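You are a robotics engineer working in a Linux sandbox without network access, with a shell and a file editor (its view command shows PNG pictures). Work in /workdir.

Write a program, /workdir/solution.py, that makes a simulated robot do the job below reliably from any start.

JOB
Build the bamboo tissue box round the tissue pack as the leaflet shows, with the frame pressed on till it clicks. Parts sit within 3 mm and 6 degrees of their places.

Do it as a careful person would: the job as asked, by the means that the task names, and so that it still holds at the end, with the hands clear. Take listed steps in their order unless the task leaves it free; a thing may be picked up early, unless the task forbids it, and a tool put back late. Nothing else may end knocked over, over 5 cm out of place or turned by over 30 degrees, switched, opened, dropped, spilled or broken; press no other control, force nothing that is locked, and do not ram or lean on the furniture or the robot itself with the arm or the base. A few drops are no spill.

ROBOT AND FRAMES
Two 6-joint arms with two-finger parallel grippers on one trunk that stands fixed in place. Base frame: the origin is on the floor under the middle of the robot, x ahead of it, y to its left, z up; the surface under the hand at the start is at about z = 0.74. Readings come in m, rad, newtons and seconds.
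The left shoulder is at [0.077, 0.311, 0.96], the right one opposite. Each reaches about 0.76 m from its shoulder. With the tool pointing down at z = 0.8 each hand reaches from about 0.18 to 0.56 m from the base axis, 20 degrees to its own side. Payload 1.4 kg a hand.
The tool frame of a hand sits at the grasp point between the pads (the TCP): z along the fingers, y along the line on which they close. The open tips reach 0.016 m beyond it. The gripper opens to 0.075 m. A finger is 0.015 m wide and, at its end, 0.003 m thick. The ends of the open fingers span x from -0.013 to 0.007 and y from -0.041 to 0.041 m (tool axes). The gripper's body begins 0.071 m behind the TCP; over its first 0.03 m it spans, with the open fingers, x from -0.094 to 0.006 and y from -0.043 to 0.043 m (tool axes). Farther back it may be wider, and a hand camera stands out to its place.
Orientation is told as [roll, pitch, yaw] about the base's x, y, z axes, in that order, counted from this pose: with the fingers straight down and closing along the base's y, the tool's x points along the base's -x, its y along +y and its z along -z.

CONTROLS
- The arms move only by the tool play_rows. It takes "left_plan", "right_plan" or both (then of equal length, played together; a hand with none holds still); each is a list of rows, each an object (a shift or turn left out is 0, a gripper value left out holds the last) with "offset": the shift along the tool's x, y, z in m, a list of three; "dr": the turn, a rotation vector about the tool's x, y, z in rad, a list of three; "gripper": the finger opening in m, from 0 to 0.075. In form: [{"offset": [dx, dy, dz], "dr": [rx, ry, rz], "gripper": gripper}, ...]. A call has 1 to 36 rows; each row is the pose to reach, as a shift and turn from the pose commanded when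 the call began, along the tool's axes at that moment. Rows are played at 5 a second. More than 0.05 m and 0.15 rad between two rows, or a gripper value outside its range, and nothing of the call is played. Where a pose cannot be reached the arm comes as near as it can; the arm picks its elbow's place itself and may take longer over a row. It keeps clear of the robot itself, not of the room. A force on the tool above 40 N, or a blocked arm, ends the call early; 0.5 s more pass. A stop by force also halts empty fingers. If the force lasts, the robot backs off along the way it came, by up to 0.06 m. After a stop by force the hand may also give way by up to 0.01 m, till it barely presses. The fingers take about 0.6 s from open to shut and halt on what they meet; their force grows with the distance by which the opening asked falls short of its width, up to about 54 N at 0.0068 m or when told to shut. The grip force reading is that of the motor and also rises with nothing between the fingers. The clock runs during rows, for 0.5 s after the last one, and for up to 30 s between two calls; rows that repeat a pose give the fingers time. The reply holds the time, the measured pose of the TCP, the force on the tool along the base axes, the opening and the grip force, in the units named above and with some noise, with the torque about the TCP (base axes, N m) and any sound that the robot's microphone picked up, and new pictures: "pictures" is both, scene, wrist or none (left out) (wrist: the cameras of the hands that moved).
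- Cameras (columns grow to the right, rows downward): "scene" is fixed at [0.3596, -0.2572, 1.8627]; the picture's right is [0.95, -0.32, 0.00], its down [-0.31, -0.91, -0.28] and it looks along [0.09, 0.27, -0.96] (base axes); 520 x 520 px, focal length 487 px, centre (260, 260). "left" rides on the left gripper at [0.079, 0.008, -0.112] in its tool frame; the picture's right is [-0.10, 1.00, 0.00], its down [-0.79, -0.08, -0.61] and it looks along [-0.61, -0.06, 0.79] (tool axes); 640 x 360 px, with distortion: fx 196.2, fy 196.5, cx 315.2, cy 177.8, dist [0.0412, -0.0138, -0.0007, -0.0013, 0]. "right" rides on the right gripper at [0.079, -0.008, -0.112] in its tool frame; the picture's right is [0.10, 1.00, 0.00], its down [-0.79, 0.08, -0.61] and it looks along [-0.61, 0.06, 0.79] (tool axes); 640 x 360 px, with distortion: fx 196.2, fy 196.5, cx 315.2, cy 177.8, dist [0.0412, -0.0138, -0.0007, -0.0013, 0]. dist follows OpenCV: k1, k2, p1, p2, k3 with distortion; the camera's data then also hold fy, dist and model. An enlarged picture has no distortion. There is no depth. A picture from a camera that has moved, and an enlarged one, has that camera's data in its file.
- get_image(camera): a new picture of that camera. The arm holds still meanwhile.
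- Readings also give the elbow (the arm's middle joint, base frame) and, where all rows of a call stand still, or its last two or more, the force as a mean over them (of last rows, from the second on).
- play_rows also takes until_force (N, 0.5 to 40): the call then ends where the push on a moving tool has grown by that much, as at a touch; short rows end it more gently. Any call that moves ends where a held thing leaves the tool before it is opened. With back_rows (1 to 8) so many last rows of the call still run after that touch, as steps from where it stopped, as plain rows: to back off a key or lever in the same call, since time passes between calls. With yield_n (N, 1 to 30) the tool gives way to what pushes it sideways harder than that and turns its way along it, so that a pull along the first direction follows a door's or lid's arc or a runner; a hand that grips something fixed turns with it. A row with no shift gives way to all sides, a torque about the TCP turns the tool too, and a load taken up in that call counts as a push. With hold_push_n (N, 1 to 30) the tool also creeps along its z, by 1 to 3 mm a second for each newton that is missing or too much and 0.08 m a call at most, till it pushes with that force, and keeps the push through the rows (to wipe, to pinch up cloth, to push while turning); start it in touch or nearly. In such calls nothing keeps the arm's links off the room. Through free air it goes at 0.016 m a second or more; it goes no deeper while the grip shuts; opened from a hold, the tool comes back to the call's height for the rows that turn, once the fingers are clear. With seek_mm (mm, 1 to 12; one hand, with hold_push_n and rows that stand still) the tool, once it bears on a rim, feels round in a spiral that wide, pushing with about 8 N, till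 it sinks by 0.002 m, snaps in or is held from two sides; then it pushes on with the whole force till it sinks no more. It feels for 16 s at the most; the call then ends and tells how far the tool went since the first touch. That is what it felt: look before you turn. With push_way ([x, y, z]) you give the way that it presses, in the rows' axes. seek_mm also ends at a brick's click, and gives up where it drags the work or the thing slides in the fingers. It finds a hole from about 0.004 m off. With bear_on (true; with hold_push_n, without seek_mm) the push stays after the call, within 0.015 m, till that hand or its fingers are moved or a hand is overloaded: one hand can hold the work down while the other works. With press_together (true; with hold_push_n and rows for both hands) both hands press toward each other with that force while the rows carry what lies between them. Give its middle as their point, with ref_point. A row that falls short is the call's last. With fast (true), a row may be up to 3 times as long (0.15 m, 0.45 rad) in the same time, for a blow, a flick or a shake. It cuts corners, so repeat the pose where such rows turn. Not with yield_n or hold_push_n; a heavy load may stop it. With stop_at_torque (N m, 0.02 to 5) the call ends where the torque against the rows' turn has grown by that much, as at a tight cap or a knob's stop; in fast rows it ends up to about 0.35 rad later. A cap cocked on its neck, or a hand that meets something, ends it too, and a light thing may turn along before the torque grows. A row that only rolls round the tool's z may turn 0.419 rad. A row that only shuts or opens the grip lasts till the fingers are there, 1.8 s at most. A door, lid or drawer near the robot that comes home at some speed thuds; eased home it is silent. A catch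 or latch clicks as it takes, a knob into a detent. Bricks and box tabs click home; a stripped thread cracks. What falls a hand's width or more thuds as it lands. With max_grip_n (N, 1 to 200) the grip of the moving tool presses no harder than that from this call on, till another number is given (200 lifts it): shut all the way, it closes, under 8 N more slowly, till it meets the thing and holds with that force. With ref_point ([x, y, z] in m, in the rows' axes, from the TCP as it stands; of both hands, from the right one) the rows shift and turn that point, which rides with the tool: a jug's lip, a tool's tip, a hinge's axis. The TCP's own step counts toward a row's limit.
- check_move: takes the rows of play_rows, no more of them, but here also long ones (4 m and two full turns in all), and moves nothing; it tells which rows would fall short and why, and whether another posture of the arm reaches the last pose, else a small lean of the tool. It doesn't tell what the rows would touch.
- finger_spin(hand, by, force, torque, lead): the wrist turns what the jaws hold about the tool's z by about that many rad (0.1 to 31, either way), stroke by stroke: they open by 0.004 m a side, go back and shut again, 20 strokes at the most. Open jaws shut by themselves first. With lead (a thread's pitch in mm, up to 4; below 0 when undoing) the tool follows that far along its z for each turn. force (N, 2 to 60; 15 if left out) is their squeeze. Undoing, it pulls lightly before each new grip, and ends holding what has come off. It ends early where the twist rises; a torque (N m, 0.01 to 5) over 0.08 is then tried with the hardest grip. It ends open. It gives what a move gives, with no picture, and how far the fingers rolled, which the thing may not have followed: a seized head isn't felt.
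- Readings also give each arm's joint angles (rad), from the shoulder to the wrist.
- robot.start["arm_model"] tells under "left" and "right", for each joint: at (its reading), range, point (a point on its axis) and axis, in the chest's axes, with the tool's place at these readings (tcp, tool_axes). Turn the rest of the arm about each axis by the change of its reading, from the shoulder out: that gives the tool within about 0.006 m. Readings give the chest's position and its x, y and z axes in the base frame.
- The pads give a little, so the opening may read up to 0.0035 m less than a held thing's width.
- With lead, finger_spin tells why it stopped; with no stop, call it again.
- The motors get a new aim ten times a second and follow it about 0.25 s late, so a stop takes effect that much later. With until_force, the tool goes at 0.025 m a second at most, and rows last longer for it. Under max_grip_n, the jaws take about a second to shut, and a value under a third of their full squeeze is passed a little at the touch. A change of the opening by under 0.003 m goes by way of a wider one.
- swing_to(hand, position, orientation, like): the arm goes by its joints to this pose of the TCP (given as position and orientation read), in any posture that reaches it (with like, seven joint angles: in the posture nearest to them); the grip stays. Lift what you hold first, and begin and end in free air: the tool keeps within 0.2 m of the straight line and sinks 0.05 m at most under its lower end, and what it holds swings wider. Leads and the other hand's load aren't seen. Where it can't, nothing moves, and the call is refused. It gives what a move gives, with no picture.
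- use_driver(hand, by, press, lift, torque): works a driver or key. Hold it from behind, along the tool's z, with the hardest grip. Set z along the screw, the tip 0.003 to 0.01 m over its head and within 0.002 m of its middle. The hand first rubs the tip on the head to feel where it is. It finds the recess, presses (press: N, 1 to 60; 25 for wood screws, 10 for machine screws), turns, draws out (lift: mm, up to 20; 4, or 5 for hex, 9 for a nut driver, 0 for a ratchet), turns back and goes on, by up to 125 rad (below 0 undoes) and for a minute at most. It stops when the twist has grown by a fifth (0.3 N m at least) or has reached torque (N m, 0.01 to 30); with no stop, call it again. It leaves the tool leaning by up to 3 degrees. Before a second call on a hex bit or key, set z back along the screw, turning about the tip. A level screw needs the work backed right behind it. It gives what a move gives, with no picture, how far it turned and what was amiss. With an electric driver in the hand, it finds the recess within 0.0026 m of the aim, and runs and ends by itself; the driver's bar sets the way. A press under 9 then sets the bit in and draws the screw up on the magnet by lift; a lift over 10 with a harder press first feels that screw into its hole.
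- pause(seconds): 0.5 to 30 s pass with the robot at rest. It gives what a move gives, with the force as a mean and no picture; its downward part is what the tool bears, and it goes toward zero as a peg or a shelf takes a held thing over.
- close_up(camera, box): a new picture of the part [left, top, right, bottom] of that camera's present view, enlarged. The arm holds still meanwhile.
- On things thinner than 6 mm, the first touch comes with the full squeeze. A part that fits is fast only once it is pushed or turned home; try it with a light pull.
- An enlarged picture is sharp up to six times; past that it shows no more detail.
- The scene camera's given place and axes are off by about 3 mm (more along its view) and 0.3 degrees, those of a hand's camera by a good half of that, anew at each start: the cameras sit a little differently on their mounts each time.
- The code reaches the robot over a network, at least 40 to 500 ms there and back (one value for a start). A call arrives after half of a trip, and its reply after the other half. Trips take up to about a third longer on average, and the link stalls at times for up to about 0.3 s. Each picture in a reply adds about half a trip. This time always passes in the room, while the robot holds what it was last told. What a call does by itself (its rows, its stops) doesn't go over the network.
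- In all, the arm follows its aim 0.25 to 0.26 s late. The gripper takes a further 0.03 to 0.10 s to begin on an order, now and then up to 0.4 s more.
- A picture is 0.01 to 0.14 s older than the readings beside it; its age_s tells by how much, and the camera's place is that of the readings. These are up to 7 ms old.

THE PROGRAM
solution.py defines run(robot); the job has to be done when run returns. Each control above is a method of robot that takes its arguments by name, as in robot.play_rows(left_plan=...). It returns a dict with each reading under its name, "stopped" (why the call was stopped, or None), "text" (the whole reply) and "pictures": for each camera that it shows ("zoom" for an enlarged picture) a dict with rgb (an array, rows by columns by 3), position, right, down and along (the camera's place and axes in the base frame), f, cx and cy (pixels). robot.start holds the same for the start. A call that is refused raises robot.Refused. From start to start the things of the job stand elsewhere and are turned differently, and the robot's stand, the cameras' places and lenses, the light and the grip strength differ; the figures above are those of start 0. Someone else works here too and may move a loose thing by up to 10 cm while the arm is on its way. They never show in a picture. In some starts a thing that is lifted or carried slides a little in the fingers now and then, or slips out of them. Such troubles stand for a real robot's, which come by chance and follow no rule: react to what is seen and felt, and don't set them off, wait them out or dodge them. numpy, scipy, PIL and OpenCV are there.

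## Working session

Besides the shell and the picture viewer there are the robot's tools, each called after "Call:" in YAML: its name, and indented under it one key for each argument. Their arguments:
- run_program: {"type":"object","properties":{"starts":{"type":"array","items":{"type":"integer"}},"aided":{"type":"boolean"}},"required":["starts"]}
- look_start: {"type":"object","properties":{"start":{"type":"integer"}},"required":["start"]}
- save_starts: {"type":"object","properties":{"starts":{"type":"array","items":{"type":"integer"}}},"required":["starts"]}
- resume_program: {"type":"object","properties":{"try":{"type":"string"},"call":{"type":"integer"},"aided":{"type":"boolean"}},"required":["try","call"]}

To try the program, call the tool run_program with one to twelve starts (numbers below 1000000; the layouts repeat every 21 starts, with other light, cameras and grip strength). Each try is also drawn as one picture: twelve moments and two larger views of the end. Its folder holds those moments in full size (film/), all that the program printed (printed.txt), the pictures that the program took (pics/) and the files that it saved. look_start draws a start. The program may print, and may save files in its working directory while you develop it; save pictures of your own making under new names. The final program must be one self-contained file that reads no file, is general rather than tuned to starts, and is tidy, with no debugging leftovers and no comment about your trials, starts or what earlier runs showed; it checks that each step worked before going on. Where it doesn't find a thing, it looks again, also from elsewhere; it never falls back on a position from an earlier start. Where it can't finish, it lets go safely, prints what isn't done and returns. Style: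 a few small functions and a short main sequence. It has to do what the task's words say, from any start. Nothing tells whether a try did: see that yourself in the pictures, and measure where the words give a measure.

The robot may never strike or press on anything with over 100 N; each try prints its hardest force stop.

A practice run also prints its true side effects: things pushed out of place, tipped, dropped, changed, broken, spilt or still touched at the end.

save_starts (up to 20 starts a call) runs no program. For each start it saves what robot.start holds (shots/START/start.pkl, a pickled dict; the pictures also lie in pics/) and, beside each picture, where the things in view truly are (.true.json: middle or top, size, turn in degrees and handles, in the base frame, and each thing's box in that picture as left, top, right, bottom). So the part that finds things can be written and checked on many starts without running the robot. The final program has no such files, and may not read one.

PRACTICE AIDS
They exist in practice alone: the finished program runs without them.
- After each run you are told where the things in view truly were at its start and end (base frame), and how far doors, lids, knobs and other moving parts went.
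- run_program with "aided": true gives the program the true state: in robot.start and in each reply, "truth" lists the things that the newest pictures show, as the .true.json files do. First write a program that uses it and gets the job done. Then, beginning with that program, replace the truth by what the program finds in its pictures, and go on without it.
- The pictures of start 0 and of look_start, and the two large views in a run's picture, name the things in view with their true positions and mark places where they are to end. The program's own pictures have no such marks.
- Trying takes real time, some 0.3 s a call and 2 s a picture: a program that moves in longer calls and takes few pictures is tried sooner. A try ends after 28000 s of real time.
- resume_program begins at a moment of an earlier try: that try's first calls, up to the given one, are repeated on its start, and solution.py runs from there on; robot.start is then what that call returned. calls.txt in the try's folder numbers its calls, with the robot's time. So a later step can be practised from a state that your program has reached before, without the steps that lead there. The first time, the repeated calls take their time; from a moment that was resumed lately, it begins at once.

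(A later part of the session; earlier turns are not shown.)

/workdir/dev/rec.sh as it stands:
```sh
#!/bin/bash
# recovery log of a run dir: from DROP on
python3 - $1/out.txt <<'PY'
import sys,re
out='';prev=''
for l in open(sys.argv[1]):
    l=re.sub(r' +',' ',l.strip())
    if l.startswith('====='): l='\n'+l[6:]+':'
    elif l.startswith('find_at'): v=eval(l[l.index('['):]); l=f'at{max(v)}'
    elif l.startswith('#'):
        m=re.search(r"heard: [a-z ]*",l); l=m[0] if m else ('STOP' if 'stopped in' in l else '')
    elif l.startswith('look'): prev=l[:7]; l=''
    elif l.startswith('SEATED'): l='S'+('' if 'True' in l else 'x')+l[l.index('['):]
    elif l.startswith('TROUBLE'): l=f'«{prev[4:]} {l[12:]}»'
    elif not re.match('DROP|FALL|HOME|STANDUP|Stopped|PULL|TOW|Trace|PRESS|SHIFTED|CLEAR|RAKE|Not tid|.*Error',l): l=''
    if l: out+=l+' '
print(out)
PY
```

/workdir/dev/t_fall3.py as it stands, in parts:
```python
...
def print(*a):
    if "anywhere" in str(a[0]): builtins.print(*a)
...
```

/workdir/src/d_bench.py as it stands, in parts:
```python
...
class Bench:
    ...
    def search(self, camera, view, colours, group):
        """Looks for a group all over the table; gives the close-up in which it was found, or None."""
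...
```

Call:
run_program:
  starts: [1,22,43,106,169,316,315,303,304,306]
  aided: true

```text
start 1: the program ran to its end; ended at 457 s after 193 calls; force stops 0; side effects: none; picture: runs/039_start1/film.png
truly, at the start (base frame, m): floor board middle [0.604, -0.033, 0.751], turned 111.0 degrees; grooved post middle [0.478, 0.292, 0.794], turned -102.0 degrees; grooved post middle [0.466, 0.238, 0.794], turned -12.0 degrees; grooved post middle [0.455, 0.184, 0.794], turned -12.0 degrees; grooved post middle [0.443, 0.13, 0.794], turned 78.0 degrees; short panel middle [0.412, -0.225, 0.783], turned -88.0 degrees; short panel middle [0.454, -0.224, 0.783], turned -88.0 degrees; long panel middle [0.496, -0.222, 0.783], turned -88.0 degrees; long panel middle [0.538, -0.22, 0.783], turned -88.0 degrees; tissue pack middle [0.737, -0.093, 0.765], turned 89.0 degrees; press plate middle [0.749, 0.349, 0.745], turned -169.0 degrees; slotted lid middle [0.708, 0.226, 0.747], turned 93.0 degrees; box frame middle [0.583, -0.405, 0.746], turned -85.0 degrees; panel rack middle [0.475, -0.223, 0.75], turned -88.0 degrees; post stand middle [0.461, 0.211, 0.749], turned -102.0 degrees
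truly, at the end (base frame, m): floor board middle [0.3, 0.0, 0.751], turned -135.0 degrees; grooved post middle [0.478, 0.292, 0.794], turned -102.0 degrees; grooved post middle [0.466, 0.238, 0.794], turned -12.0 degrees; grooved post middle [0.455, 0.184, 0.794], turned -12.0 degrees; grooved post middle [0.443, 0.13, 0.794], turned 78.0 degrees; short panel middle [0.412, -0.225, 0.783], turned -88.0 degrees; short panel middle [0.454, -0.224, 0.783], turned -88.0 degrees; long panel middle [0.496, -0.222, 0.783], turned -88.0 degrees; long panel middle [0.538, -0.22, 0.783], turned -88.0 degrees; tissue pack middle [0.3, 0.0, 0.781], turned 44.0 degrees; press plate middle [0.749, 0.349, 0.745], turned -169.0 degrees; slotted lid middle [0.708, 0.226, 0.747], turned 93.0 degrees; box frame middle [0.583, -0.405, 0.746], turned -85.0 degrees

start 22: the program ran to its end; ended at 394 s after 210 calls; force stops 0; side effects: none; picture: runs/039_start22/film.png
truly, at the start (base frame, m): floor board middle [0.604, -0.033, 0.751], turned 111.0 degrees; grooved post middle [0.478, 0.292, 0.794], turned -102.0 degrees; grooved post middle [0.466, 0.238, 0.794], turned -12.0 degrees; grooved post middle [0.455, 0.184, 0.794], turned -12.0 degrees; grooved post middle [0.443, 0.13, 0.794], turned 78.0 degrees; short panel middle [0.412, -0.225, 0.783], turned -88.0 degrees; short panel middle [0.454, -0.224, 0.783], turned -88.0 degrees; long panel middle [0.496, -0.222, 0.783], turned -88.0 degrees; long panel middle [0.538, -0.22, 0.783], turned -88.0 degrees; tissue pack middle [0.737, -0.093, 0.765], turned 89.0 degrees; press plate middle [0.749, 0.349, 0.745], turned -169.0 degrees; slotted lid middle [0.708, 0.226, 0.747], turned 93.0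 degrees; box frame middle [0.583, -0.405, 0.746], turned -85.0 degrees; post stand middle [0.461, 0.211, 0.749], turned -102.0 degrees; panel rack middle [0.475, -0.223, 0.75], turned -88.0 degrees
truly, at the end (base frame, m): floor board middle [0.306, -0.004, 0.751], turned -135.0 degrees; grooved post middle [0.478, 0.292, 0.794], turned -102.0 degrees; grooved post middle [0.466, 0.238, 0.794], turned -12.0 degrees; grooved post middle [0.455, 0.184, 0.794], turned -12.0 degrees; grooved post middle [0.443, 0.13, 0.794], turned 78.0 degrees; short panel middle [0.413, -0.225, 0.783], turned -88.0 degrees; short panel middle [0.454, -0.224, 0.783], turned -88.0 degrees; long panel middle [0.496, -0.222, 0.783], turned -88.0 degrees; long panel middle [0.538, -0.22, 0.783], turned -88.0 degrees; tissue pack middle [0.307, -0.004, 0.781], turned 45.0 degrees; press plate middle [0.749, 0.349, 0.745], turned -169.0 degrees; slotted lid middle [0.708, 0.226, 0.747], turned 93.0 degrees; box frame middle [0.583, -0.405, 0.746], turned -85.0 degrees

start 43: the program ran to its end; ended at 414 s after 220 calls; force stops 0; side effects: none; picture: runs/039_start43/film.png
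truly, at the start (base frame, m): floor board middle [0.604, -0.033, 0.751], turned 111.0 degrees; grooved post middle [0.478, 0.292, 0.794], turned -102.0 degrees; grooved post middle [0.466, 0.238, 0.794], turned -12.0 degrees; grooved post middle [0.455, 0.184, 0.794], turned -12.0 degrees; grooved post middle [0.443, 0.13, 0.794], turned 78.0 degrees; short panel middle [0.412, -0.225, 0.783], turned -88.0 degrees; short panel middle [0.454, -0.224, 0.783], turned -88.0 degrees; long panel middle [0.496, -0.222, 0.783], turned -88.0 degrees; long panel middle [0.538, -0.22, 0.783], turned -88.0 degrees; tissue pack middle [0.737, -0.093, 0.765], turned 89.0 degrees; press plate middle [0.749, 0.349, 0.745], turned -169.0 degrees; slotted lid middle [0.708, 0.226, 0.747], turned 93.0 degrees; box frame middle [0.583, -0.405, 0.746], turned -85.0 degrees; panel rack middle [0.475, -0.223, 0.75], turned -88.0 degrees; post stand middle [0.461, 0.211, 0.749], turned -102.0 degrees
truly, at the end (base frame, m): floor board middle [0.307, 0.002, 0.751], turned -135.0 degrees; grooved post middle [0.478, 0.292, 0.794], turned -102.0 degrees; grooved post middle [0.466, 0.238, 0.794], turned -12.0 degrees; grooved post middle [0.455, 0.184, 0.794], turned -12.0 degrees; grooved post middle [0.443, 0.13, 0.794], turned 78.0 degrees; short panel middle [0.412, -0.225, 0.783], turned -88.0 degrees; short panel middle [0.454, -0.223, 0.783], turned -88.0 degrees; long panel middle [0.496, -0.222, 0.783], turned -88.0 degrees; long panel middle [0.538, -0.22, 0.783], turned -88.0 degrees; tissue pack middle [0.307, 0.002, 0.781], turned 45.0 degrees; press plate middle [0.749, 0.349, 0.745], turned -169.0 degrees; slotted lid middle [0.708, 0.226, 0.747], turned 93.0 degrees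; box frame middle [0.583, -0.405, 0.746], turned -85.0 degrees

start 106: the program ran to its end; ended at 368 s after 201 calls; force stops 0; side effects: none; picture: runs/039_start106/film.png
truly, at the start (base frame, m): floor board middle [0.604, -0.033, 0.751], turned 111.0 degrees; grooved post middle [0.478, 0.292, 0.794], turned -102.0 degrees; grooved post middle [0.466, 0.238, 0.794], turned -12.0 degrees; grooved post middle [0.455, 0.184, 0.794], turned -12.0 degrees; grooved post middle [0.443, 0.13, 0.794], turned 78.0 degrees; short panel middle [0.412, -0.225, 0.783], turned -88.0 degrees; short panel middle [0.454, -0.224, 0.783], turned -88.0 degrees; long panel middle [0.496, -0.222, 0.783], turned -88.0 degrees; long panel middle [0.538, -0.22, 0.783], turned -88.0 degrees; tissue pack middle [0.737, -0.093, 0.765], turned 89.0 degrees; press plate middle [0.749, 0.349, 0.745], turned -169.0 degrees; slotted lid middle [0.708, 0.226, 0.747], turned 93.0 degrees; box frame middle [0.583, -0.405, 0.746], turned -85.0 degrees; panel rack middle [0.475, -0.223, 0.75], turned -88.0 degrees; post stand middle [0.461, 0.211, 0.749], turned -102.0 degrees
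truly, at the end (base frame, m): floor board middle [0.298, 0.001, 0.751], turned -135.0 degrees; grooved post middle [0.478, 0.292, 0.794], turned -102.0 degrees; grooved post middle [0.466, 0.238, 0.794], turned -12.0 degrees; grooved post middle [0.455, 0.184, 0.794], turned -12.0 degrees; grooved post middle [0.443, 0.13, 0.794], turned 78.0 degrees; short panel middle [0.413, -0.223, 0.783], turned -88.0 degrees; short panel middle [0.454, -0.223, 0.783], turned -88.0 degrees; long panel middle [0.496, -0.222, 0.783], turned -88.0 degrees; long panel middle [0.538, -0.22, 0.783], turned -88.0 degrees; tissue pack middle [0.299, 0.001, 0.781], turned -135.0 degrees; press plate middle [0.749, 0.349, 0.745], turned -169.0 degrees; slotted lid middle [0.708, 0.226, 0.747], turned 93.0 degrees; box frame middle [0.583, -0.405, 0.746], turned -85.0 degrees

start 169: the program ran to its end; ended at 453 s after 202 calls; force stops 0; side effects: none; picture: runs/039_start169/film.png
truly, at the start (base frame, m): floor board middle [0.604, -0.033, 0.751], turned 111.0 degrees; grooved post middle [0.478, 0.292, 0.794], turned -102.0 degrees; grooved post middle [0.466, 0.238, 0.794], turned -12.0 degrees; grooved post middle [0.455, 0.184, 0.794], turned -12.0 degrees; grooved post middle [0.443, 0.13, 0.794], turned 78.0 degrees; short panel middle [0.412, -0.225, 0.783], turned -88.0 degrees; short panel middle [0.454, -0.224, 0.783], turned -88.0 degrees; long panel middle [0.496, -0.222, 0.783], turned -88.0 degrees; long panel middle [0.538, -0.22, 0.783], turned -88.0 degrees; tissue pack middle [0.737, -0.093, 0.765], turned 89.0 degrees; press plate middle [0.749, 0.349, 0.745], turned -169.0 degrees; slotted lid middle [0.708, 0.226, 0.747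], turned 93.0 degrees; box frame middle [0.583, -0.405, 0.746], turned -85.0 degrees; post stand middle [0.461, 0.211, 0.749], turned -102.0 degrees; panel rack middle [0.475, -0.223, 0.75], turned -88.0 degrees
truly, at the end (base frame, m): floor board middle [0.301, 0.001, 0.751], turned -135.0 degrees; grooved post middle [0.478, 0.292, 0.794], turned -102.0 degrees; grooved post middle [0.466, 0.238, 0.794], turned -12.0 degrees; grooved post middle [0.455, 0.184, 0.794], turned -12.0 degrees; grooved post middle [0.443, 0.13, 0.794], turned 78.0 degrees; short panel middle [0.412, -0.224, 0.783], turned -88.0 degrees; short panel middle [0.454, -0.223, 0.783], turned -88.0 degrees; long panel middle [0.496, -0.222, 0.783], turned -88.0 degrees; long panel middle [0.538, -0.22, 0.783], turned -88.0 degrees; tissue pack middle [0.301, 0.002, 0.781], turned 45.0 degrees; press plate middle [0.749, 0.349, 0.745], turned -169.0 degrees; slotted lid middle [0.708, 0.226, 0.747], turned 93.0 degrees; box frame middle [0.583, -0.405, 0.746], turned -85.0 degrees

start 316: the program ran to its end; ended at 428 s after 217 calls; force stops 0; side effects: none; picture: runs/039_start316/film.png
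truly, at the start (base frame, m): floor board middle [0.604, -0.033, 0.751], turned 111.0 degrees; grooved post middle [0.478, 0.292, 0.794], turned -102.0 degrees; grooved post middle [0.466, 0.238, 0.794], turned -12.0 degrees; grooved post middle [0.455, 0.184, 0.794], turned -12.0 degrees; grooved post middle [0.443, 0.13, 0.794], turned 78.0 degrees; short panel middle [0.412, -0.225, 0.783], turned -88.0 degrees; short panel middle [0.454, -0.224, 0.783], turned -88.0 degrees; long panel middle [0.496, -0.222, 0.783], turned -88.0 degrees; long panel middle [0.538, -0.22, 0.783], turned -88.0 degrees; tissue pack middle [0.737, -0.093, 0.765], turned 89.0 degrees; press plate middle [0.749, 0.349, 0.745], turned -169.0 degrees; slotted lid middle [0.708, 0.226, 0.747], turned 93.0 degrees; box frame middle [0.583, -0.405, 0.746], turned -85.0 degrees; post stand middle [0.461, 0.211, 0.749], turned -102.0 degrees; panel rack middle [0.475, -0.223, 0.75], turned -88.0 degrees
truly, at the end (base frame, m): floor board middle [0.295, 0.002, 0.751], turned -135.0 degrees; grooved post middle [0.478, 0.292, 0.794], turned -102.0 degrees; grooved post middle [0.466, 0.238, 0.794], turned -12.0 degrees; grooved post middle [0.455, 0.184, 0.794], turned -12.0 degrees; grooved post middle [0.443, 0.13, 0.794], turned 78.0 degrees; short panel middle [0.412, -0.225, 0.783], turned -88.0 degrees; short panel middle [0.454, -0.224, 0.783], turned -88.0 degrees; long panel middle [0.496, -0.222, 0.783], turned -88.0 degrees; long panel middle [0.538, -0.222, 0.783], turned -88.0 degrees; tissue pack middle [0.294, 0.002, 0.781], turned 46.0 degrees; press plate middle [0.749, 0.349, 0.745], turned -169.0 degrees; slotted lid middle [0.708, 0.226, 0.747], turned 93.0 degrees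; box frame middle [0.583, -0.405, 0.746], turned -85.0 degrees

start 315: the program ran to its end; ended at 253 s after 116 calls; force stops 0; side effects: none; picture: runs/039_start315/film.png
truly, at the start (base frame, m): floor board middle [0.537, 0.045, 0.751], turned 155.0 degrees; grooved post middle [0.408, 0.348, 0.794], turned -77.0 degrees; grooved post middle [0.421, 0.294, 0.794], turned 13.0 degrees; grooved post middle [0.434, 0.241, 0.794], turned 13.0 degrees; grooved post middle [0.446, 0.187, 0.794], turned 103.0 degrees; short panel middle [0.464, -0.153, 0.783], turned -115.0 degrees; short panel middle [0.503, -0.17, 0.783], turned -115.0 degrees; long panel middle [0.541, -0.188, 0.783], turned -115.0 degrees; long panel middle [0.579, -0.205, 0.783], turned -115.0 degrees; tissue pack middle [0.717, 0.124, 0.765], turned 113.0 degrees; press plate middle [0.554, 0.342, 0.745], turned -4.0 degrees; slotted lid middle [0.758, -0.108, 0.747], turned 142.0 degrees; box frame middle [0.564, -0.369, 0.746], turned 174.0 degrees; post stand middle [0.427, 0.268, 0.749], turned -77.0 degrees
truly, at the end (base frame, m): floor board middle [0.297, 0.001, 0.751], turned 45.0 degrees; grooved post middle [0.408, 0.348, 0.794], turned -77.0 degrees; grooved post middle [0.421, 0.294, 0.794], turned 13.0 degrees; grooved post middle [0.434, 0.241, 0.794], turned 13.0 degrees; grooved post middle [0.446, 0.187, 0.794], turned 103.0 degrees; short panel middle [0.464, -0.153, 0.783], turned -115.0 degrees; short panel middle [0.503, -0.17, 0.783], turned -115.0 degrees; long panel middle [0.541, -0.188, 0.783], turned -115.0 degrees; long panel middle [0.579, -0.205, 0.783], turned -115.0 degrees; tissue pack middle [0.296, 0.0, 0.781],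 turned 45.0 degrees; press plate middle [0.554, 0.342, 0.745], turned -4.0 degrees; slotted lid middle [0.758, -0.108, 0.747], turned 142.0 degrees; box frame middle [0.564, -0.369, 0.746], turned 174.0 degrees

start 303: the program ran to its end; ended at 344 s after 178 calls; force stops 0; side effects: none; picture: runs/039_start303/film.png
truly, at the start (base frame, m): floor board middle [0.519, 0.055, 0.751], turned -9.0 degrees; grooved post middle [0.391, 0.372, 0.794], turned -108.0 degrees; grooved post middle [0.373, 0.32, 0.794], turned -18.0 degrees; grooved post middle [0.356, 0.268, 0.794], turned -18.0 degrees; grooved post middle [0.339, 0.215, 0.794], turned 72.0 degrees; short panel middle [0.469, -0.148, 0.783], turned -93.0 degrees; short panel middle [0.511, -0.15, 0.783], turned -93.0 degrees; long panel middle [0.553, -0.152, 0.783], turned -93.0 degrees; long panel middle [0.595, -0.155, 0.783], turned -93.0 degrees; tissue pack middle [0.704, 0.236, 0.765], turned -89.0 degrees; press plate middle [0.669, 0.443, 0.745], turned 174.0 degrees; slotted lid middle [0.566, 0.249, 0.747], turned 65.0 degrees; box frame middle [0.486, -0.352, 0.746], turned -141.0 degrees; post stand middle [0.365, 0.294, 0.749], turned -108.0 degrees; panel rack middle [0.532, -0.151, 0.75], turned -93.0 degrees
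truly, at the end (base frame, m): floor board middle [0.302, -0.005, 0.751], turned 45.0 degrees; grooved post middle [0.391, 0.372, 0.794], turned -108.0 degrees; grooved post middle [0.373, 0.32, 0.794], turned -18.0 degrees; grooved post middle [0.356, 0.268, 0.794], turned -18.0 degrees; grooved post middle [0.339, 0.215, 0.794], turned 72.0 degrees; short panel middle [0.469, -0.148, 0.783], turned -93.0 degrees; short panel middle [0.511, -0.15, 0.783], turned -93.0 degrees; long panel middle [0.553, -0.152, 0.783], turned -93.0 degrees; long panel middle [0.595, -0.155, 0.783], turned -93.0 degrees; tissue pack middle [0.303, -0.005, 0.781], turned 45.0 degrees; press plate middle [0.669, 0.443, 0.745], turned 174.0 degrees; slotted lid middle [0.566, 0.249, 0.747], turned 65.0 degrees; box frame middle [0.486, -0.352, 0.746], turned -141.0 degrees

start 304: the program ran to its end; ended at 248 s after 112 calls; force stops 0; side effects: none; picture: runs/039_start304/film.png
truly, at the start (base frame, m): floor board middle [0.36, 0.062, 0.751], turned -177.0 degrees; grooved post middle [0.37, 0.327, 0.794], turned -65.0 degrees; grooved post middle [0.393, 0.277, 0.794], turned 25.0 degrees; grooved post middle [0.416, 0.227, 0.794], turned 25.0 degrees; grooved post middle [0.439, 0.177, 0.794], turned 115.0 degrees; short panel middle [0.452, -0.095, 0.783], turned -90.0 degrees; short panel middle [0.494, -0.095, 0.783], turned -90.0 degrees; long panel middle [0.536, -0.095, 0.783], turned -90.0 degrees; long panel middle [0.578, -0.095, 0.783], turned -90.0 degrees; tissue pack middle [0.6, 0.29, 0.765], turned -84.0 degrees; press plate middle [0.643, 0.446, 0.745], turned 46.0 degrees; slotted lid middle [0.552, 0.065, 0.747], turned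 -105.0 degrees; box frame middle [0.486, -0.279, 0.746], turned 83.0 degrees; post stand middle [0.405, 0.252, 0.749], turned -65.0 degrees; panel rack middle [0.515, -0.095, 0.75], turned -90.0 degrees
truly, at the end (base frame, m): floor board middle [0.306, 0.001, 0.751], turned -135.0 degrees; grooved post middle [0.37, 0.327, 0.794], turned -65.0 degrees; grooved post middle [0.393, 0.277, 0.794], turned 25.0 degrees; grooved post middle [0.416, 0.227, 0.794], turned 25.0 degrees; grooved post middle [0.439, 0.177, 0.794], turned 115.0 degrees; short panel middle [0.452, -0.095, 0.783], turned -90.0 degrees; short panel middle [0.494, -0.095, 0.783], turned -90.0 degrees; long panel middle [0.536, -0.095, 0.783], turned -90.0 degrees; long panel middle [0.578, -0.095, 0.783], turned -90.0 degrees; tissue pack middle [0.306, 0.001, 0.781], turned 45.0 degrees; press plate middle [0.643, 0.446, 0.745], turned 46.0 degrees; slotted lid middle [0.552, 0.065, 0.747], turned -105.0 degrees; box frame middle [0.486, -0.279, 0.746], turned 83.0 degrees

start 306: the program ran to its end; ended at 191 s after 96 calls; force stops 0; side effects: none; picture: runs/039_start306/film.png
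truly, at the start (base frame, m): floor board middle [0.322, -0.024, 0.751], turned 163.0 degrees; grooved post middle [0.49, 0.313, 0.794], turned -75.0 degrees; grooved post middle [0.504, 0.26, 0.794], turned 15.0 degrees; grooved post middle [0.518, 0.206, 0.794], turned 15.0 degrees; grooved post middle [0.532, 0.153, 0.794], turned 105.0 degrees; short panel middle [0.488, -0.199, 0.783], turned -88.0 degrees; short panel middle [0.53, -0.197, 0.783], turned -88.0 degrees; long panel middle [0.572, -0.195, 0.783], turned -88.0 degrees; long panel middle [0.614, -0.194, 0.783], turned -88.0 degrees; tissue pack middle [0.665, 0.329, 0.765], turned 145.0 degrees; press plate middle [0.503, 0.452, 0.745], turned 81.0 degrees; slotted lid middle [0.621, 0.013, 0.747], turned -101.0 degrees; box frame middle [0.614, -0.364, 0.746], turned -84.0 degrees; post stand middle [0.511, 0.233, 0.749], turned -75.0 degrees; panel rack middle [0.551, -0.196, 0.75], turned -88.0 degrees
truly, at the end (base frame, m): floor board middle [0.299, -0.001, 0.751], turned -135.0 degrees; grooved post middle [0.49, 0.313, 0.794], turned -75.0 degrees; grooved post middle [0.504, 0.26, 0.794], turned 15.0 degrees; grooved post middle [0.518, 0.206, 0.794], turned 15.0 degrees; grooved post middle [0.532, 0.153, 0.794], turned 105.0 degrees; short panel middle [0.488, -0.199, 0.783], turned -88.0 degrees; short panel middle [0.53, -0.197, 0.783], turned -88.0 degrees; long panel middle [0.572, -0.195, 0.783], turned -88.0 degrees; long panel middle [0.614, -0.194, 0.783], turned -88.0 degrees; tissue pack middle [0.299, -0.001, 0.781], turned 45.0 degrees; press plate middle [0.503, 0.452, 0.745], turned 81.0 degrees; slotted lid middle [0.621, 0.013, 0.747], turned -101.0 degrees;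 box frame middle [0.614, -0.364, 0.746], turned -84.0 degrees
```

```bash
cd /workdir; for r in runs/039_*; do echo "== $r"; dev/rec.sh $r | cut -c1-420; grep -E "^(RAKE|PITCH)" $r/out.txt | tr '\n' ' '; echo; done; for r in runs/039_*; do grep -v "^    #" $r/out.txt | grep -A7 -E "^(RAKE (r|l)|PULL)" | grep -E "^(RAKE|PULL)|^   at" -A1 | grep -E "RAKE|PULL|look" | awk 'NR%3!=2' | sed 's/tool \[[^]]*\]//' | paste - - | sed "s|^|${r:14} |" | tr -s ' '; done
```

```text
== runs/039_start1
STOP STOP 
pack: RAKE with short 0.0 RAKE right [-108.98 1.98 0. ] 0.92 S[ 0.3 0. -0.4 0.1 -0.1 -0.1] PULL right [-16.32 50.42 0. ] 0.55 PULL right [-101.9 -20.79 0. ] 0.6 S[-0.5 -0.3 -0.1 0.3 -0. -0.4] 
RAKE with short 0.0 RAKE right [-108.98    1.98    0.  ] 0.92 PITCH [2.5, 0.9] [array([7.58, 4.51, 0.2 ]), array([2.63, 2.42, 2.07])] 
== runs/039_start106
STOP STOP 
pack: RAKE with short 0.0 RAKE right [-103.99 1.76 0. ] 0.92 S[-0.7 0.4 -0.6 0.1 -0.2 0.1] PULL right [-15.8 50.59 0. ] 0.55 PULL right [-102.37 -18.36 0. ] 0.6 S[-0. -1.2 -0.3 0.3 -0.2 -0.4] 
RAKE with short 0.0 RAKE right [-103.99    1.76    0.  ] 0.92 PITCH [2.6, 0.9] [array([12.34,  2.2 , -0.06]), array([6.01, 0.67, 0.91])] 
== runs/039_start169
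STOP STOP STOP STOP 
pack: RAKE with short 0.0 RAKE right [-103.97 2.34 0. ] 0.92 S[-0.4 0.4 -0.2 0.3 0.1 -0.2] PULL right [-15.96 50.54 0. ] 0.55 PULL right [-102.8 -15.74 0. ] 0.6 S[ 0.9 0.8 0. -0. -0.1 0.2] 
RAKE with short 0.0 RAKE right [-103.97    2.34    0.  ] 0.92 PITCH [2.5, 1.4] [array([ 8.37,  4.93, -0.29]), array([0.72, 1.63, 1.7 ])] 
== runs/039_start22
STOP STOP STOP «018 board slipped out» at(0.83, 9) STOP STOP 
pack: RAKE with short 0.0 RAKE right [-108.98 1.98 0. ] 0.92 S[ 0.4 0.4 -0.2 0. 0.1 -0.1] PULL right [-16.56 50.35 0. ] 0.55 PULL right [-95.85 -20.41 0. ] 0.6 S[ 0.2 -0.9 0.3 -0. 0. -0. ] 
RAKE with short 0.0 RAKE right [-108.98    1.98    0.  ] 0.92 PITCH [2.5, 1.0] [array([ 2.59,  9.86, -0.64]), array([-4.55,  7.34,  0.2 ])] 
== runs/039_start303
heard: thud «013 board slipped out» at(0.93, 4) STOP STOP 
pack: PULL left [ 2.71 -97.96 0. ] 0.75 PULL left [-93.18 -12.38 0. ] 0.92 PULL left [ 8.08 -58.44 0. ] 0.55 PULL left [-103.85 -5.66 0. ] 0.75 SHIFTED pack S[ 0.6 -0.7 0.2 -0.3 -0.4 0. ] 
PITCH [-0.9, 1.7] [array([-8.47,  3.59,  3.72]), array([6.9 , 7.1 , 0.33])] 
== runs/039_start304
STOP STOP 
pack: PULL left [-73.54 -8.26 0. ] 0.55 S[-0.6 0.3 0.1 -0.2 -0.3 0.2] 
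PITCH [1.9, 0.6] [array([ 0.6 ,  3.41, -0.4 ]), array([-2.23,  2.21,  1.24])] 
== runs/039_start306

pack: S[-0.6 -0.1 0.1 0.2 0. 0.2] 
PITCH [5.8, 3.6] [array([20.79,  0.69, -1.2 ]), array([13.86, -1.44,  0.04])] 
== runs/039_start315

pack: PULL left [-100.38 -42.49 0. ] 0.92 S[-1.1 -0.5 -0. 0.1 -0. -0.5] 
PITCH [-1.7, -0.5] [array([-5.33, -5.93,  0.65]), array([ 3.87, -6.67,  1.64])] 
== runs/039_start316
STOP STOP 
pack: RAKE with short 0.0 RAKE right [-108.99 1.53 0. ] 0.92 S[ 0.2 0.1 -0.4 0.3 0.1 -0.1] PULL right [-70.76 -21.67 0. ] 0.6 STOP «035 pack slipped out» at(0.13, 9) at(0.03, 2) 
pack: «037 pack has been moved» at(0.98, 1) 
pack: S[-0.8 -0.1 -0. 0.1 -0.1 1. ] 
RAKE with short 0.0 RAKE right [-108.99    1.53    0.  ] 0.92 PITCH [2.7, 0.8] [array([14.06, -0.26,  0.6 ]), array([10.06, -0.37,  1.47])] 
== runs/039_start43
STOP STOP 
pack: RAKE with short 0.0 RAKE right [-108.93 3.98 0. ] 0.92 S[ 0.1 0.3 -0.4 -0.1 -0. 0.1] PULL right [-16.36 50.41 0. ] 0.55 PULL right [-101.83 -21.12 0. ] 0.6 S[-0.1 0.1 -0. 0.1 -0.1 -0. ] 
RAKE with short 0.0 RAKE right [-108.93    3.98    0.  ] 0.92 PITCH [2.6, 0.9] [array([ 1.5 ,  0.41, -0.26]), array([-2.57, -2.04,  1.62])] 
1 RAKE right [-108.98 1.98 0. ] 0.92	 look026 r | pack 0.95/65 [ 9.4 -11.8 0. -0. 0. 18.7] || inhand true [-0.7 -0.7 37.3] est [-0.8 0.2 39. ] tilt 54
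1 PULL right [-16.32 50.42 0. ] 0.55	 look032 r | pack 0.96/71 [ 3.9 10.1 0. 0. -0. -6.3]
1 PULL right [-101.9 -20.79 0. ] 0.6	 look035 r | pack 0.94/81 [-4.7 -4.7 0. -0. 0. 5.4]
106 RAKE right [-103.99 1.76 0. ] 0.92	 look026 r | pack 0.96/70 [ 3.7 -8.1 0. -0. 0. 18.2] || inhand true [ 2.8 -1.4 35.6] est [ 0. 0.1 38.8] tilt 54
106 PULL right [-15.8 50.59 0. ] 0.55	 look034 r | pack 0.96/67 [ 6.5 6.6 -0. -0. -0. -6.8]
106 PULL right [-102.37 -18.36 0. ] 0.6	 look037 r | pack 0.92/62 [ -3.2 3.8 0. 0. -0. -10.9]
169 RAKE right [-103.97 2.34 0. ] 0.92	 look026 r | pack 0.96/66 [ 7.7 -10.9 0. 0. 0. 18.4] || inhand true [-1.6 -0.8 38.1] est [-2. 0.2 39.6] tilt 55
169 PULL right [-15.96 50.54 0. ] 0.55	 look034 r | pack 0.95/65 [ 7.1 9.4 -0. 0. -0. -8.7]
169 PULL right [-102.8 -15.74 0. ] 0.6	 look037 r | pack 0.88/38 [ 0.5 7.7 0. 0. -0. -20.6]
22 RAKE right [-108.98 1.98 0. ] 0.92	 look029 r | pack 0.97/70 [ 9.1 -9. 0. 0. -0. 19.1] || inhand true [-6.8 2. 41. ] est [ 0. 0.1 38.8] tilt 54
22 PULL right [-16.56 50.35 0. ] 0.55	 look035 r | pack 0.96/73 [ 5.2 7.3 0. 0. 0. -5.9]
22 PULL right [-95.85 -20.41 0. ] 0.6	 look038 r | pack 0.97/68 [ 4.7 -8.8 0. -0. -0. 26.7]
303 PULL left [ 2.71 -97.96 0. ] 0.75	 look021 l | pack 0.76/62 [ 7.3 -7.1 0. 0. 0. 5.7]
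303 PULL left [-93.18 -12.38 0. ] 0.92	 look024 l | pack 0.98/99 [-3. 0.9 0. 0. 0. 0.5]
303 PULL left [ 8.08 -58.44 0. ] 0.55	 look027 l | pack 0.93/71 [-4.1 -3.7 0. -0. 0. -4.5]
303 PULL left [-103.85 -5.66 0. ] 0.75	 look030 l | pack 0.97/92 [-5.1 -0.3 0. 0. 0. 1.5]
304 PULL left [-73.54 -8.26 0. ] 0.55	 look018 l | pack 0.98/97 [-5.4 3.9 0. -0. -0. -6.2]
315 PULL left [-100.38 -42.49 0. ] 0.92	 look018 l | pack 0.97/88 [11.3 -7.2 0. -0. 0. 27.4]
316 RAKE right [-108.99 1.53 0. ] 0.92	 look026 r | pack 0.96/65 [ 7.8 -7.8 0. -0. -0. 17.8] || inhand true [ 1.1 -3.4 34.4] est [-1.3 0.1 40.1] tilt 54
316 PULL right [-70.76 -21.67 0. ] 0.6	 look032 r | pack 0.97/80 [-3.4 -1.1 0. 0. 0. 1.3]
43 RAKE right [-108.93 3.98 0. ] 0.92	 look026 r | pack 0.96/68 [ 7.8 -11.2 0. -0. 0. 19. ] || inhand true [ 1.1 3.4 42.4] est [-0.7 0.2 38.7] tilt 53
43 PULL right [-16.36 50.41 0. ] 0.55	 look037 r | pack 0.95/70 [ 5.4 8.5 0. 0. -0. -6.4]
43 PULL right [-101.83 -21.12 0. ] 0.6	 look040 r | pack 0.94/81 [-2.9 -7.5 0. -0. -0. 8.5]
```

View /workdir/runs/039_start316/film.png

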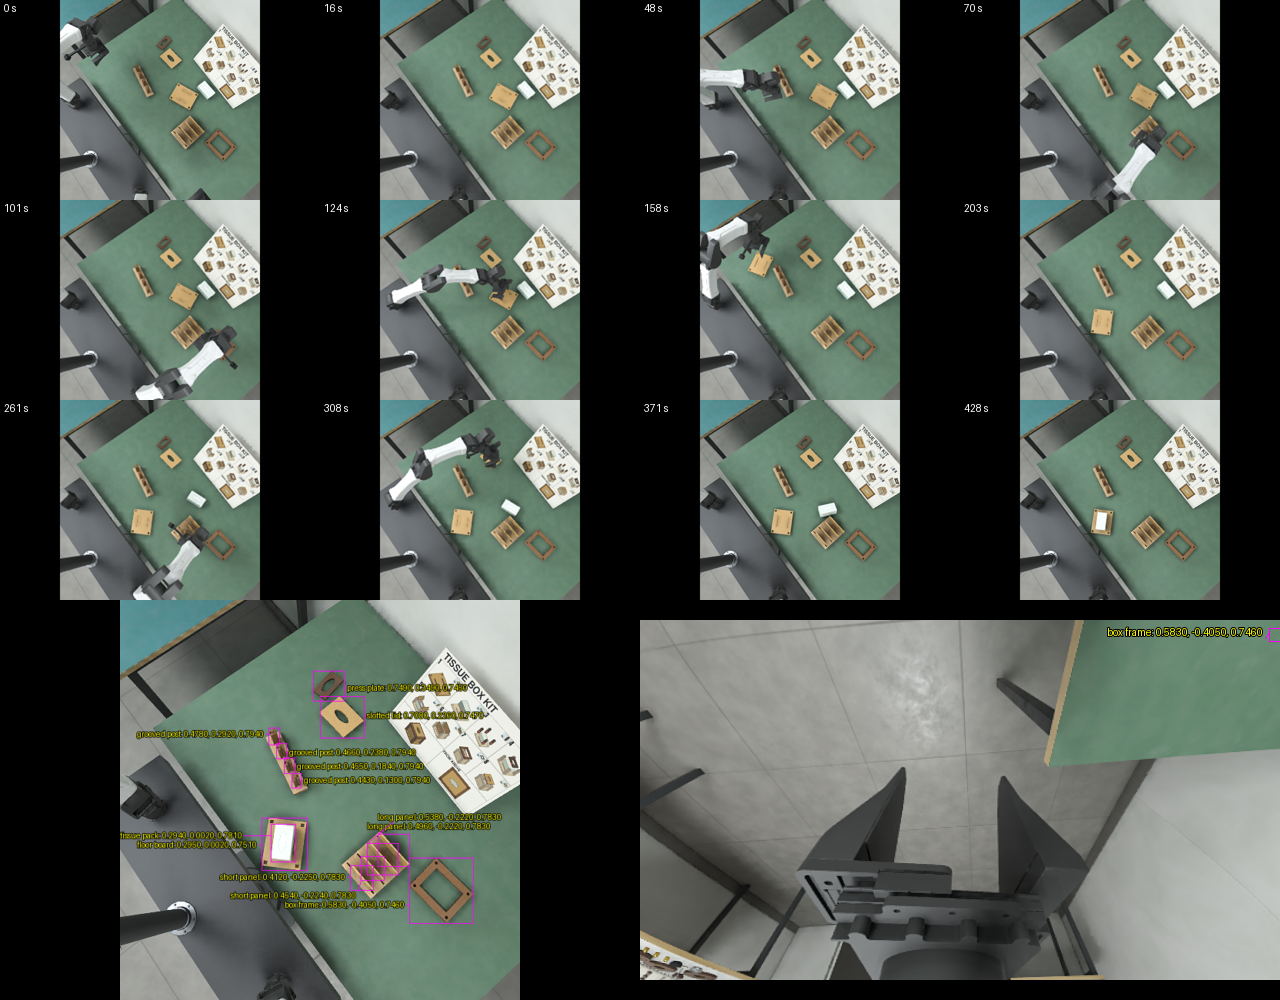

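```bash
cd /workdir && cp -r src dev/src_bak13 && python3 - <<'E'
import glob,re,collections
tot=collections.Counter(); sl=collections.Counter()
for f in sorted(glob.glob('runs/02[56]_*/out.txt')+glob.glob('runs/03[05689]_*/out.txt')):
    L=open(f).read().split('\n'); last=None
    if any(l.startswith('DROP') for l in L): continue
    for i,l in enumerate(L):
        if l.startswith('PLAN'):
            m=re.findall(r"\('(\w+)', ([\d.]+), array\(\[([^\]]*)\]\), ([\d.]+)\)",l)
            if m: last=(l.split()[1],m[-1]); tot[(last[0],float(m[-1][3])>0.6)]+=1; j=i
        if l.startswith('TROUBLE') and 'slipped' in l:
            sl[(last[0],float(last[1][3])>0.6)]+=1
            g=[k for k in range(j,i) if 'max_grip_n' in L[k]]
            calls=[x for x in L[g[-1]:i] if x.startswith('    #')] if g else []
            print(f[5:17],last[0],re.sub(r'\s+',' ',str(last[1])),'|',' '.join(re.search(r' (n\d+) ',c)[1]+':'+re.search(r'gap ([\d.-]+)',c)[1] for c in calls[:-1]))
for k in sorted(tot): print(k,sl[k],tot[k])
E
```

```text
026_start102 board ('left', '0.0', ' 0. , 0. , 31.6', '0.0') | n1:0.0713 n2:0.0713 n17:0.0
026_start110 board ('left', '0.0', ' 0. , 0. , 31.6', '0.0') | n1:0.0711 n2:0.0711 n20:0.0
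030_start113 plate ('right', '0.0', ' 0. , 0. , 17.1', '0.0') | n1:0.055 n2:0.055 n17:0.0
030_start119 plate ('left', '0.0', ' 0. , 0. , 17.1', '0.0') | n1:0.0553 n2:0.0553 n25:0.0
038_start312 frame ('right', '0.04', ' -1.79, -49.5 , 18.08', '0.2') | n1:0.02 n2:0.02 n25:0.0
038_start312 lid ('left', '0.99', '-45. , 5.8 , 23.62', '0.7') | n1:0.0279 n2:0.0279 n36:0.0
038_start314 lid ('left', '0.0', ' 0. , 30. , 23.1', '0.0') | n1:0.0309 n2:0.0309 n34:0.0001
038_start316 board ('left', '0.0', ' 0. , 0. , 31.6', '0.0') | n1:0.0717 n2:0.0717 n29:0.0
038_start316 board ('left', '0.0', ' 0. , 0. , 31.6', '0.0') | n1:0.0714 n5:0.0714 n30:0.0
038_start319 pack ('left', '0.0', ' 0. , 0. , 37.6', '0.0') | n1:0.0576 n2:0.0576 n27:0.0395
038_start319 lid ('left', '0.99', '45. , 5.8 , 23.62', '0.7') | n1:0.0277 n2:0.0277 n33:0.0002
038_start320 lid ('left', '0.99', '45. , 5.8 , 23.62', '0.7') | n1:0.0278 n2:0.0278 n30:0.0003
039_start22/ board ('left', '0.0', ' 0. , 0. , 31.6', '0.0') | n1:0.0717 n2:0.0717 n33:0.0
039_start303 board ('left', '0.16', '-3.5, 0. , 32.9', '0.4') | n1:0.071 n2:0.071 n30:0.0
039_start316 pack ('left', '1.34', '-7.32, 0. , 36.36', '0.95') | n1:0.0578 n2:0.0578 n32:0.0323
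('board', False) 6 49
('board', True) 0 13
('frame', False) 1 31
('frame', True) 0 1
('lid', False) 1 28
('lid', True) 3 26
('long', False) 0 65
('long', True) 0 16
('pack', False) 1 40
('pack', True) 1 23
('plate', False) 2 32
('plate', True) 0 10
('post', False) 0 135
('short', False) 0 63
('short', True) 0 5
```

```bash
cd /workdir && python3 - <<'E'
import glob,re,collections
for f in sorted(glob.glob('runs/02[3-6]_*/out.txt')+glob.glob('runs/03[0-9]_*/out.txt')):
    L=open(f).read().split('\n')
    s=''
    for i,l in enumerate(L):
        if l.startswith('PLAN lid'):
            m=re.findall(r"\('(\w+)', ([\d.]+), array\(\[([^\]]*)\]\), ([\d.]+)\)",l)
            if m:
                v=[float(x) for x in m[-1][2].split(',')]
                s+=f' {m[-1][0][0]}({v[0]:.0f},{v[1]:.0f},{m[-1][3]})'
        if l.startswith('TROUBLE') and 'lid' in l: s+=' «'+l[12:]+'»'
        if l.startswith(('DROP lid','SHIFTED lid')): s+=' '+l[:8]
    if '45' in s: print(f[5:17],s)
E
for s in 312 319 320; do grep -B7 "lid slipped" runs/038_start$s/out.txt | cut -c1-330; echo; done
```

```text
023_start22/  l(-45,-6,0.7) l(0,30,0.0)
023_start37/  l(-45,-6,0.8) l(0,30,0.0)
023_start44/  l(-45,-6,0.8) l(0,30,0.0)
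023_start46/  l(-45,6,0.7) SHIFTED  «lid is not where it was» l(4,30,0.4)
023_start57/  l(45,6,0.8) l(0,30,0.0) SHIFTED 
023_start75/  l(45,6,0.7) SHIFTED  l(0,30,0.0)
025_start25/  l(45,6,0.7) l(0,30,0.0) DROP lid «lid slipped out» r(-5,30,0.55) «lid is not where it was» r(-5,30,0.55) «lid is not where it was» r(-5,30,0.55) «lid is not where it was» r(-5,30,0.55) «lid is not where it was»
026_start100  l(-45,-6,0.8) l(0,30,0.0)
026_start101  l(-45,-6,0.8) l(0,30,0.0)
026_start102  l(-45,6,0.7) l(0,30,0.0) SHIFTED  «lid is not where it was» l(0,30,0.0)
026_start103  l(-45,-4,0.4) l(0,30,0.0)
026_start106  l(-45,-6,0.8) l(0,30,0.0)
026_start107  l(-45,-6,0.8) l(0,30,0.0)
026_start108  l(-45,-6,0.8) l(0,30,0.0)
026_start110  l(45,6,0.7) l(0,30,0.0)
030_start118  l(-45,-6,0.8) l(0,30,0.0)
030_start119  l(45,-5,0.55) l(0,30,0.0)
030_start125  l(-45,-6,0.7) l(0,30,0.0)
030_start130  l(45,6,0.7) l(0,30,0.0)
031_start109  l(-45,6,0.7) l(0,30,0.0)
031_start117  l(45,6,0.7) l(0,30,0.0)
031_start120  l(45,6,0.8) l(0,30,0.0)
031_start140  l(-45,-6,0.7) l(0,30,0.0)
031_start145  l(-45,-5,0.55) l(0,30,0.0)
031_start146  l(-45,-6,0.7) l(0,30,0.0)
031_start149  l(-45,-5,0.55) l(0,30,0.0)
031_start152  l(45,6,0.7) l(0,30,0.0) SHIFTED  «lid is not where it was» l(0,30,0.0)
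032_start138  l(45,6,0.7) l(0,30,0.0) «lid slipped out» l(0,30,0.0)
032_start139  l(-45,-6,0.8) l(0,30,0.0)
032_start141  l(45,6,0.7) l(0,30,0.0)
032_start142  l(-45,-6,0.7) l(0,30,0.0)
032_start143  l(-45,-6,0.8) l(0,30,0.0)
032_start148  l(-45,-6,0.8) l(0,30,0.0)
033_start169  l(-45,-6,0.8) l(0,30,0.0)
038_start312  l(-45,6,0.7) «lid slipped out» l(-45,6,0.7) l(0,30,0.0)
038_start313  l(-45,-5,0.55) l(0,30,0.0)
038_start314  l(-45,-6,0.7) l(0,30,0.0) «lid slipped out» l(0,30,0.0)
038_start315  r(-45,-6,0.8) r(0,30,0.0)
038_start317  l(-45,-6,0.8) l(0,30,0.0)
038_start318  l(-45,-6,0.7) l(0,30,0.0)
038_start319  l(45,6,0.7) «lid slipped out» l(45,6,0.7) l(0,30,0.0)
038_start320  l(45,6,0.7) «lid slipped out» l(0,30,0.0)
   at [-1.1 -1.7  0.8  0.1  0.3 -0.2] lid -1.9 0
    #428 t747.4 play_ l n1 {'max_grip_n': 200} [0.6443, 0.1019, 0.7763] F [-3.1, 1.3, 1.9] gap 0.0279 52.2 
    #429 t748.4 play_ l n2  [0.6419, 0.1028, 0.7789] F [3.4, -1.1, -1.6] gap 0.0279 52.1 
   wide lid 0.69 0.69 2.5 [-0.9  1.4  1.  -0.   0.2 -0.2]
  look090 l tool [0. 0. 0. 0. 0. 0.] | lid 0.69/143 [ 1.5  0.8 -0.1 -0.1  0.2 -0.1]
    #432 t752.2 play_ l n36  [0.6386, 0.1069, 0.9009] F [-5.1, 1.8, -1.0] gap 0.0 40.5 ['stopped in row 7 (left hand): the held thing left the tool; the commanded pose is now the measured one']
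    #433 t753.5 play_ l n1  [0.6379, 0.1068, 0.8996] F [3.2, -0.4, 0.6] gap 0.0495 0.1 
TROUBLE the lid slipped out

   at [-0.1  0.9  1.9  0.1  0.1  0.3] lid 0.8 0
    #484 t845.3 play_ l n1 {'max_grip_n': 200} [0.6403, 0.1183, 0.7612] F [-3.0, 0.7, 2.7] gap 0.0277 55.1 
    #485 t846.4 play_ l n2  [0.6385, 0.1197, 0.7642] F [-0.2, 0.1, -2.3] gap 0.0277 55.2 
   wide lid 0.72 0.73 0.4 [-0.5 -1.5  0.3  0.   0.4 -0.2]
  look101 l tool [-1.1 -0.  -0.5  0.1  0.  -0.3] | lid 0.72/143 [-0.2 -1.4  0.  -0.2 -0.   0.4]
    #488 t850.6 play_ l n33  [0.6264, 0.1324, 0.9007] F [-5.3, 1.2, -0.6] gap 0.0002 42.2 ['stopped in row 9 (left hand): the held thing left the tool; the commanded pose is now the measured one']
    #489 t851.7 play_ l n1  [0.6274, 0.1318, 0.9005] F [-2.0, -0.4, -0.6] gap 0.0498 0.1 
TROUBLE the lid slipped out

   at [0.  0.9 0.5 0.  0.2 0.2] lid 0.9 0
    #437 t701.9 play_ l n1 {'max_grip_n': 200} [0.6673, 0.2089, 0.7628] F [-2.7, 1.1, 0.4] gap 0.0278 57.1 
    #438 t702.9 play_ l n2  [0.6642, 0.2097, 0.7664] F [4.8, -1.3, -2.3] gap 0.0278 57.3 
   wide lid 0.7 0.71 0.2 [-0.6 -1.   0.6 -0.2  0.   0.4]
  look098 l tool [0. 0. 0. 0. 0. 0.] | lid 0.70/136 [ 0.6 -0.9 -0.   0.5 -0.   0. ]
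    #441 t711.0 play_ l n30  [0.5065, 0.1599, 0.7781] F [-0.1, 0.1, 0.7] gap 0.0003 43.9 
    #442 t712.2 play_ l n1  [0.5054, 0.159, 0.777] F [2.5, -0.2, 0.6] gap 0.0499 0.1 
TROUBLE the lid slipped out
```

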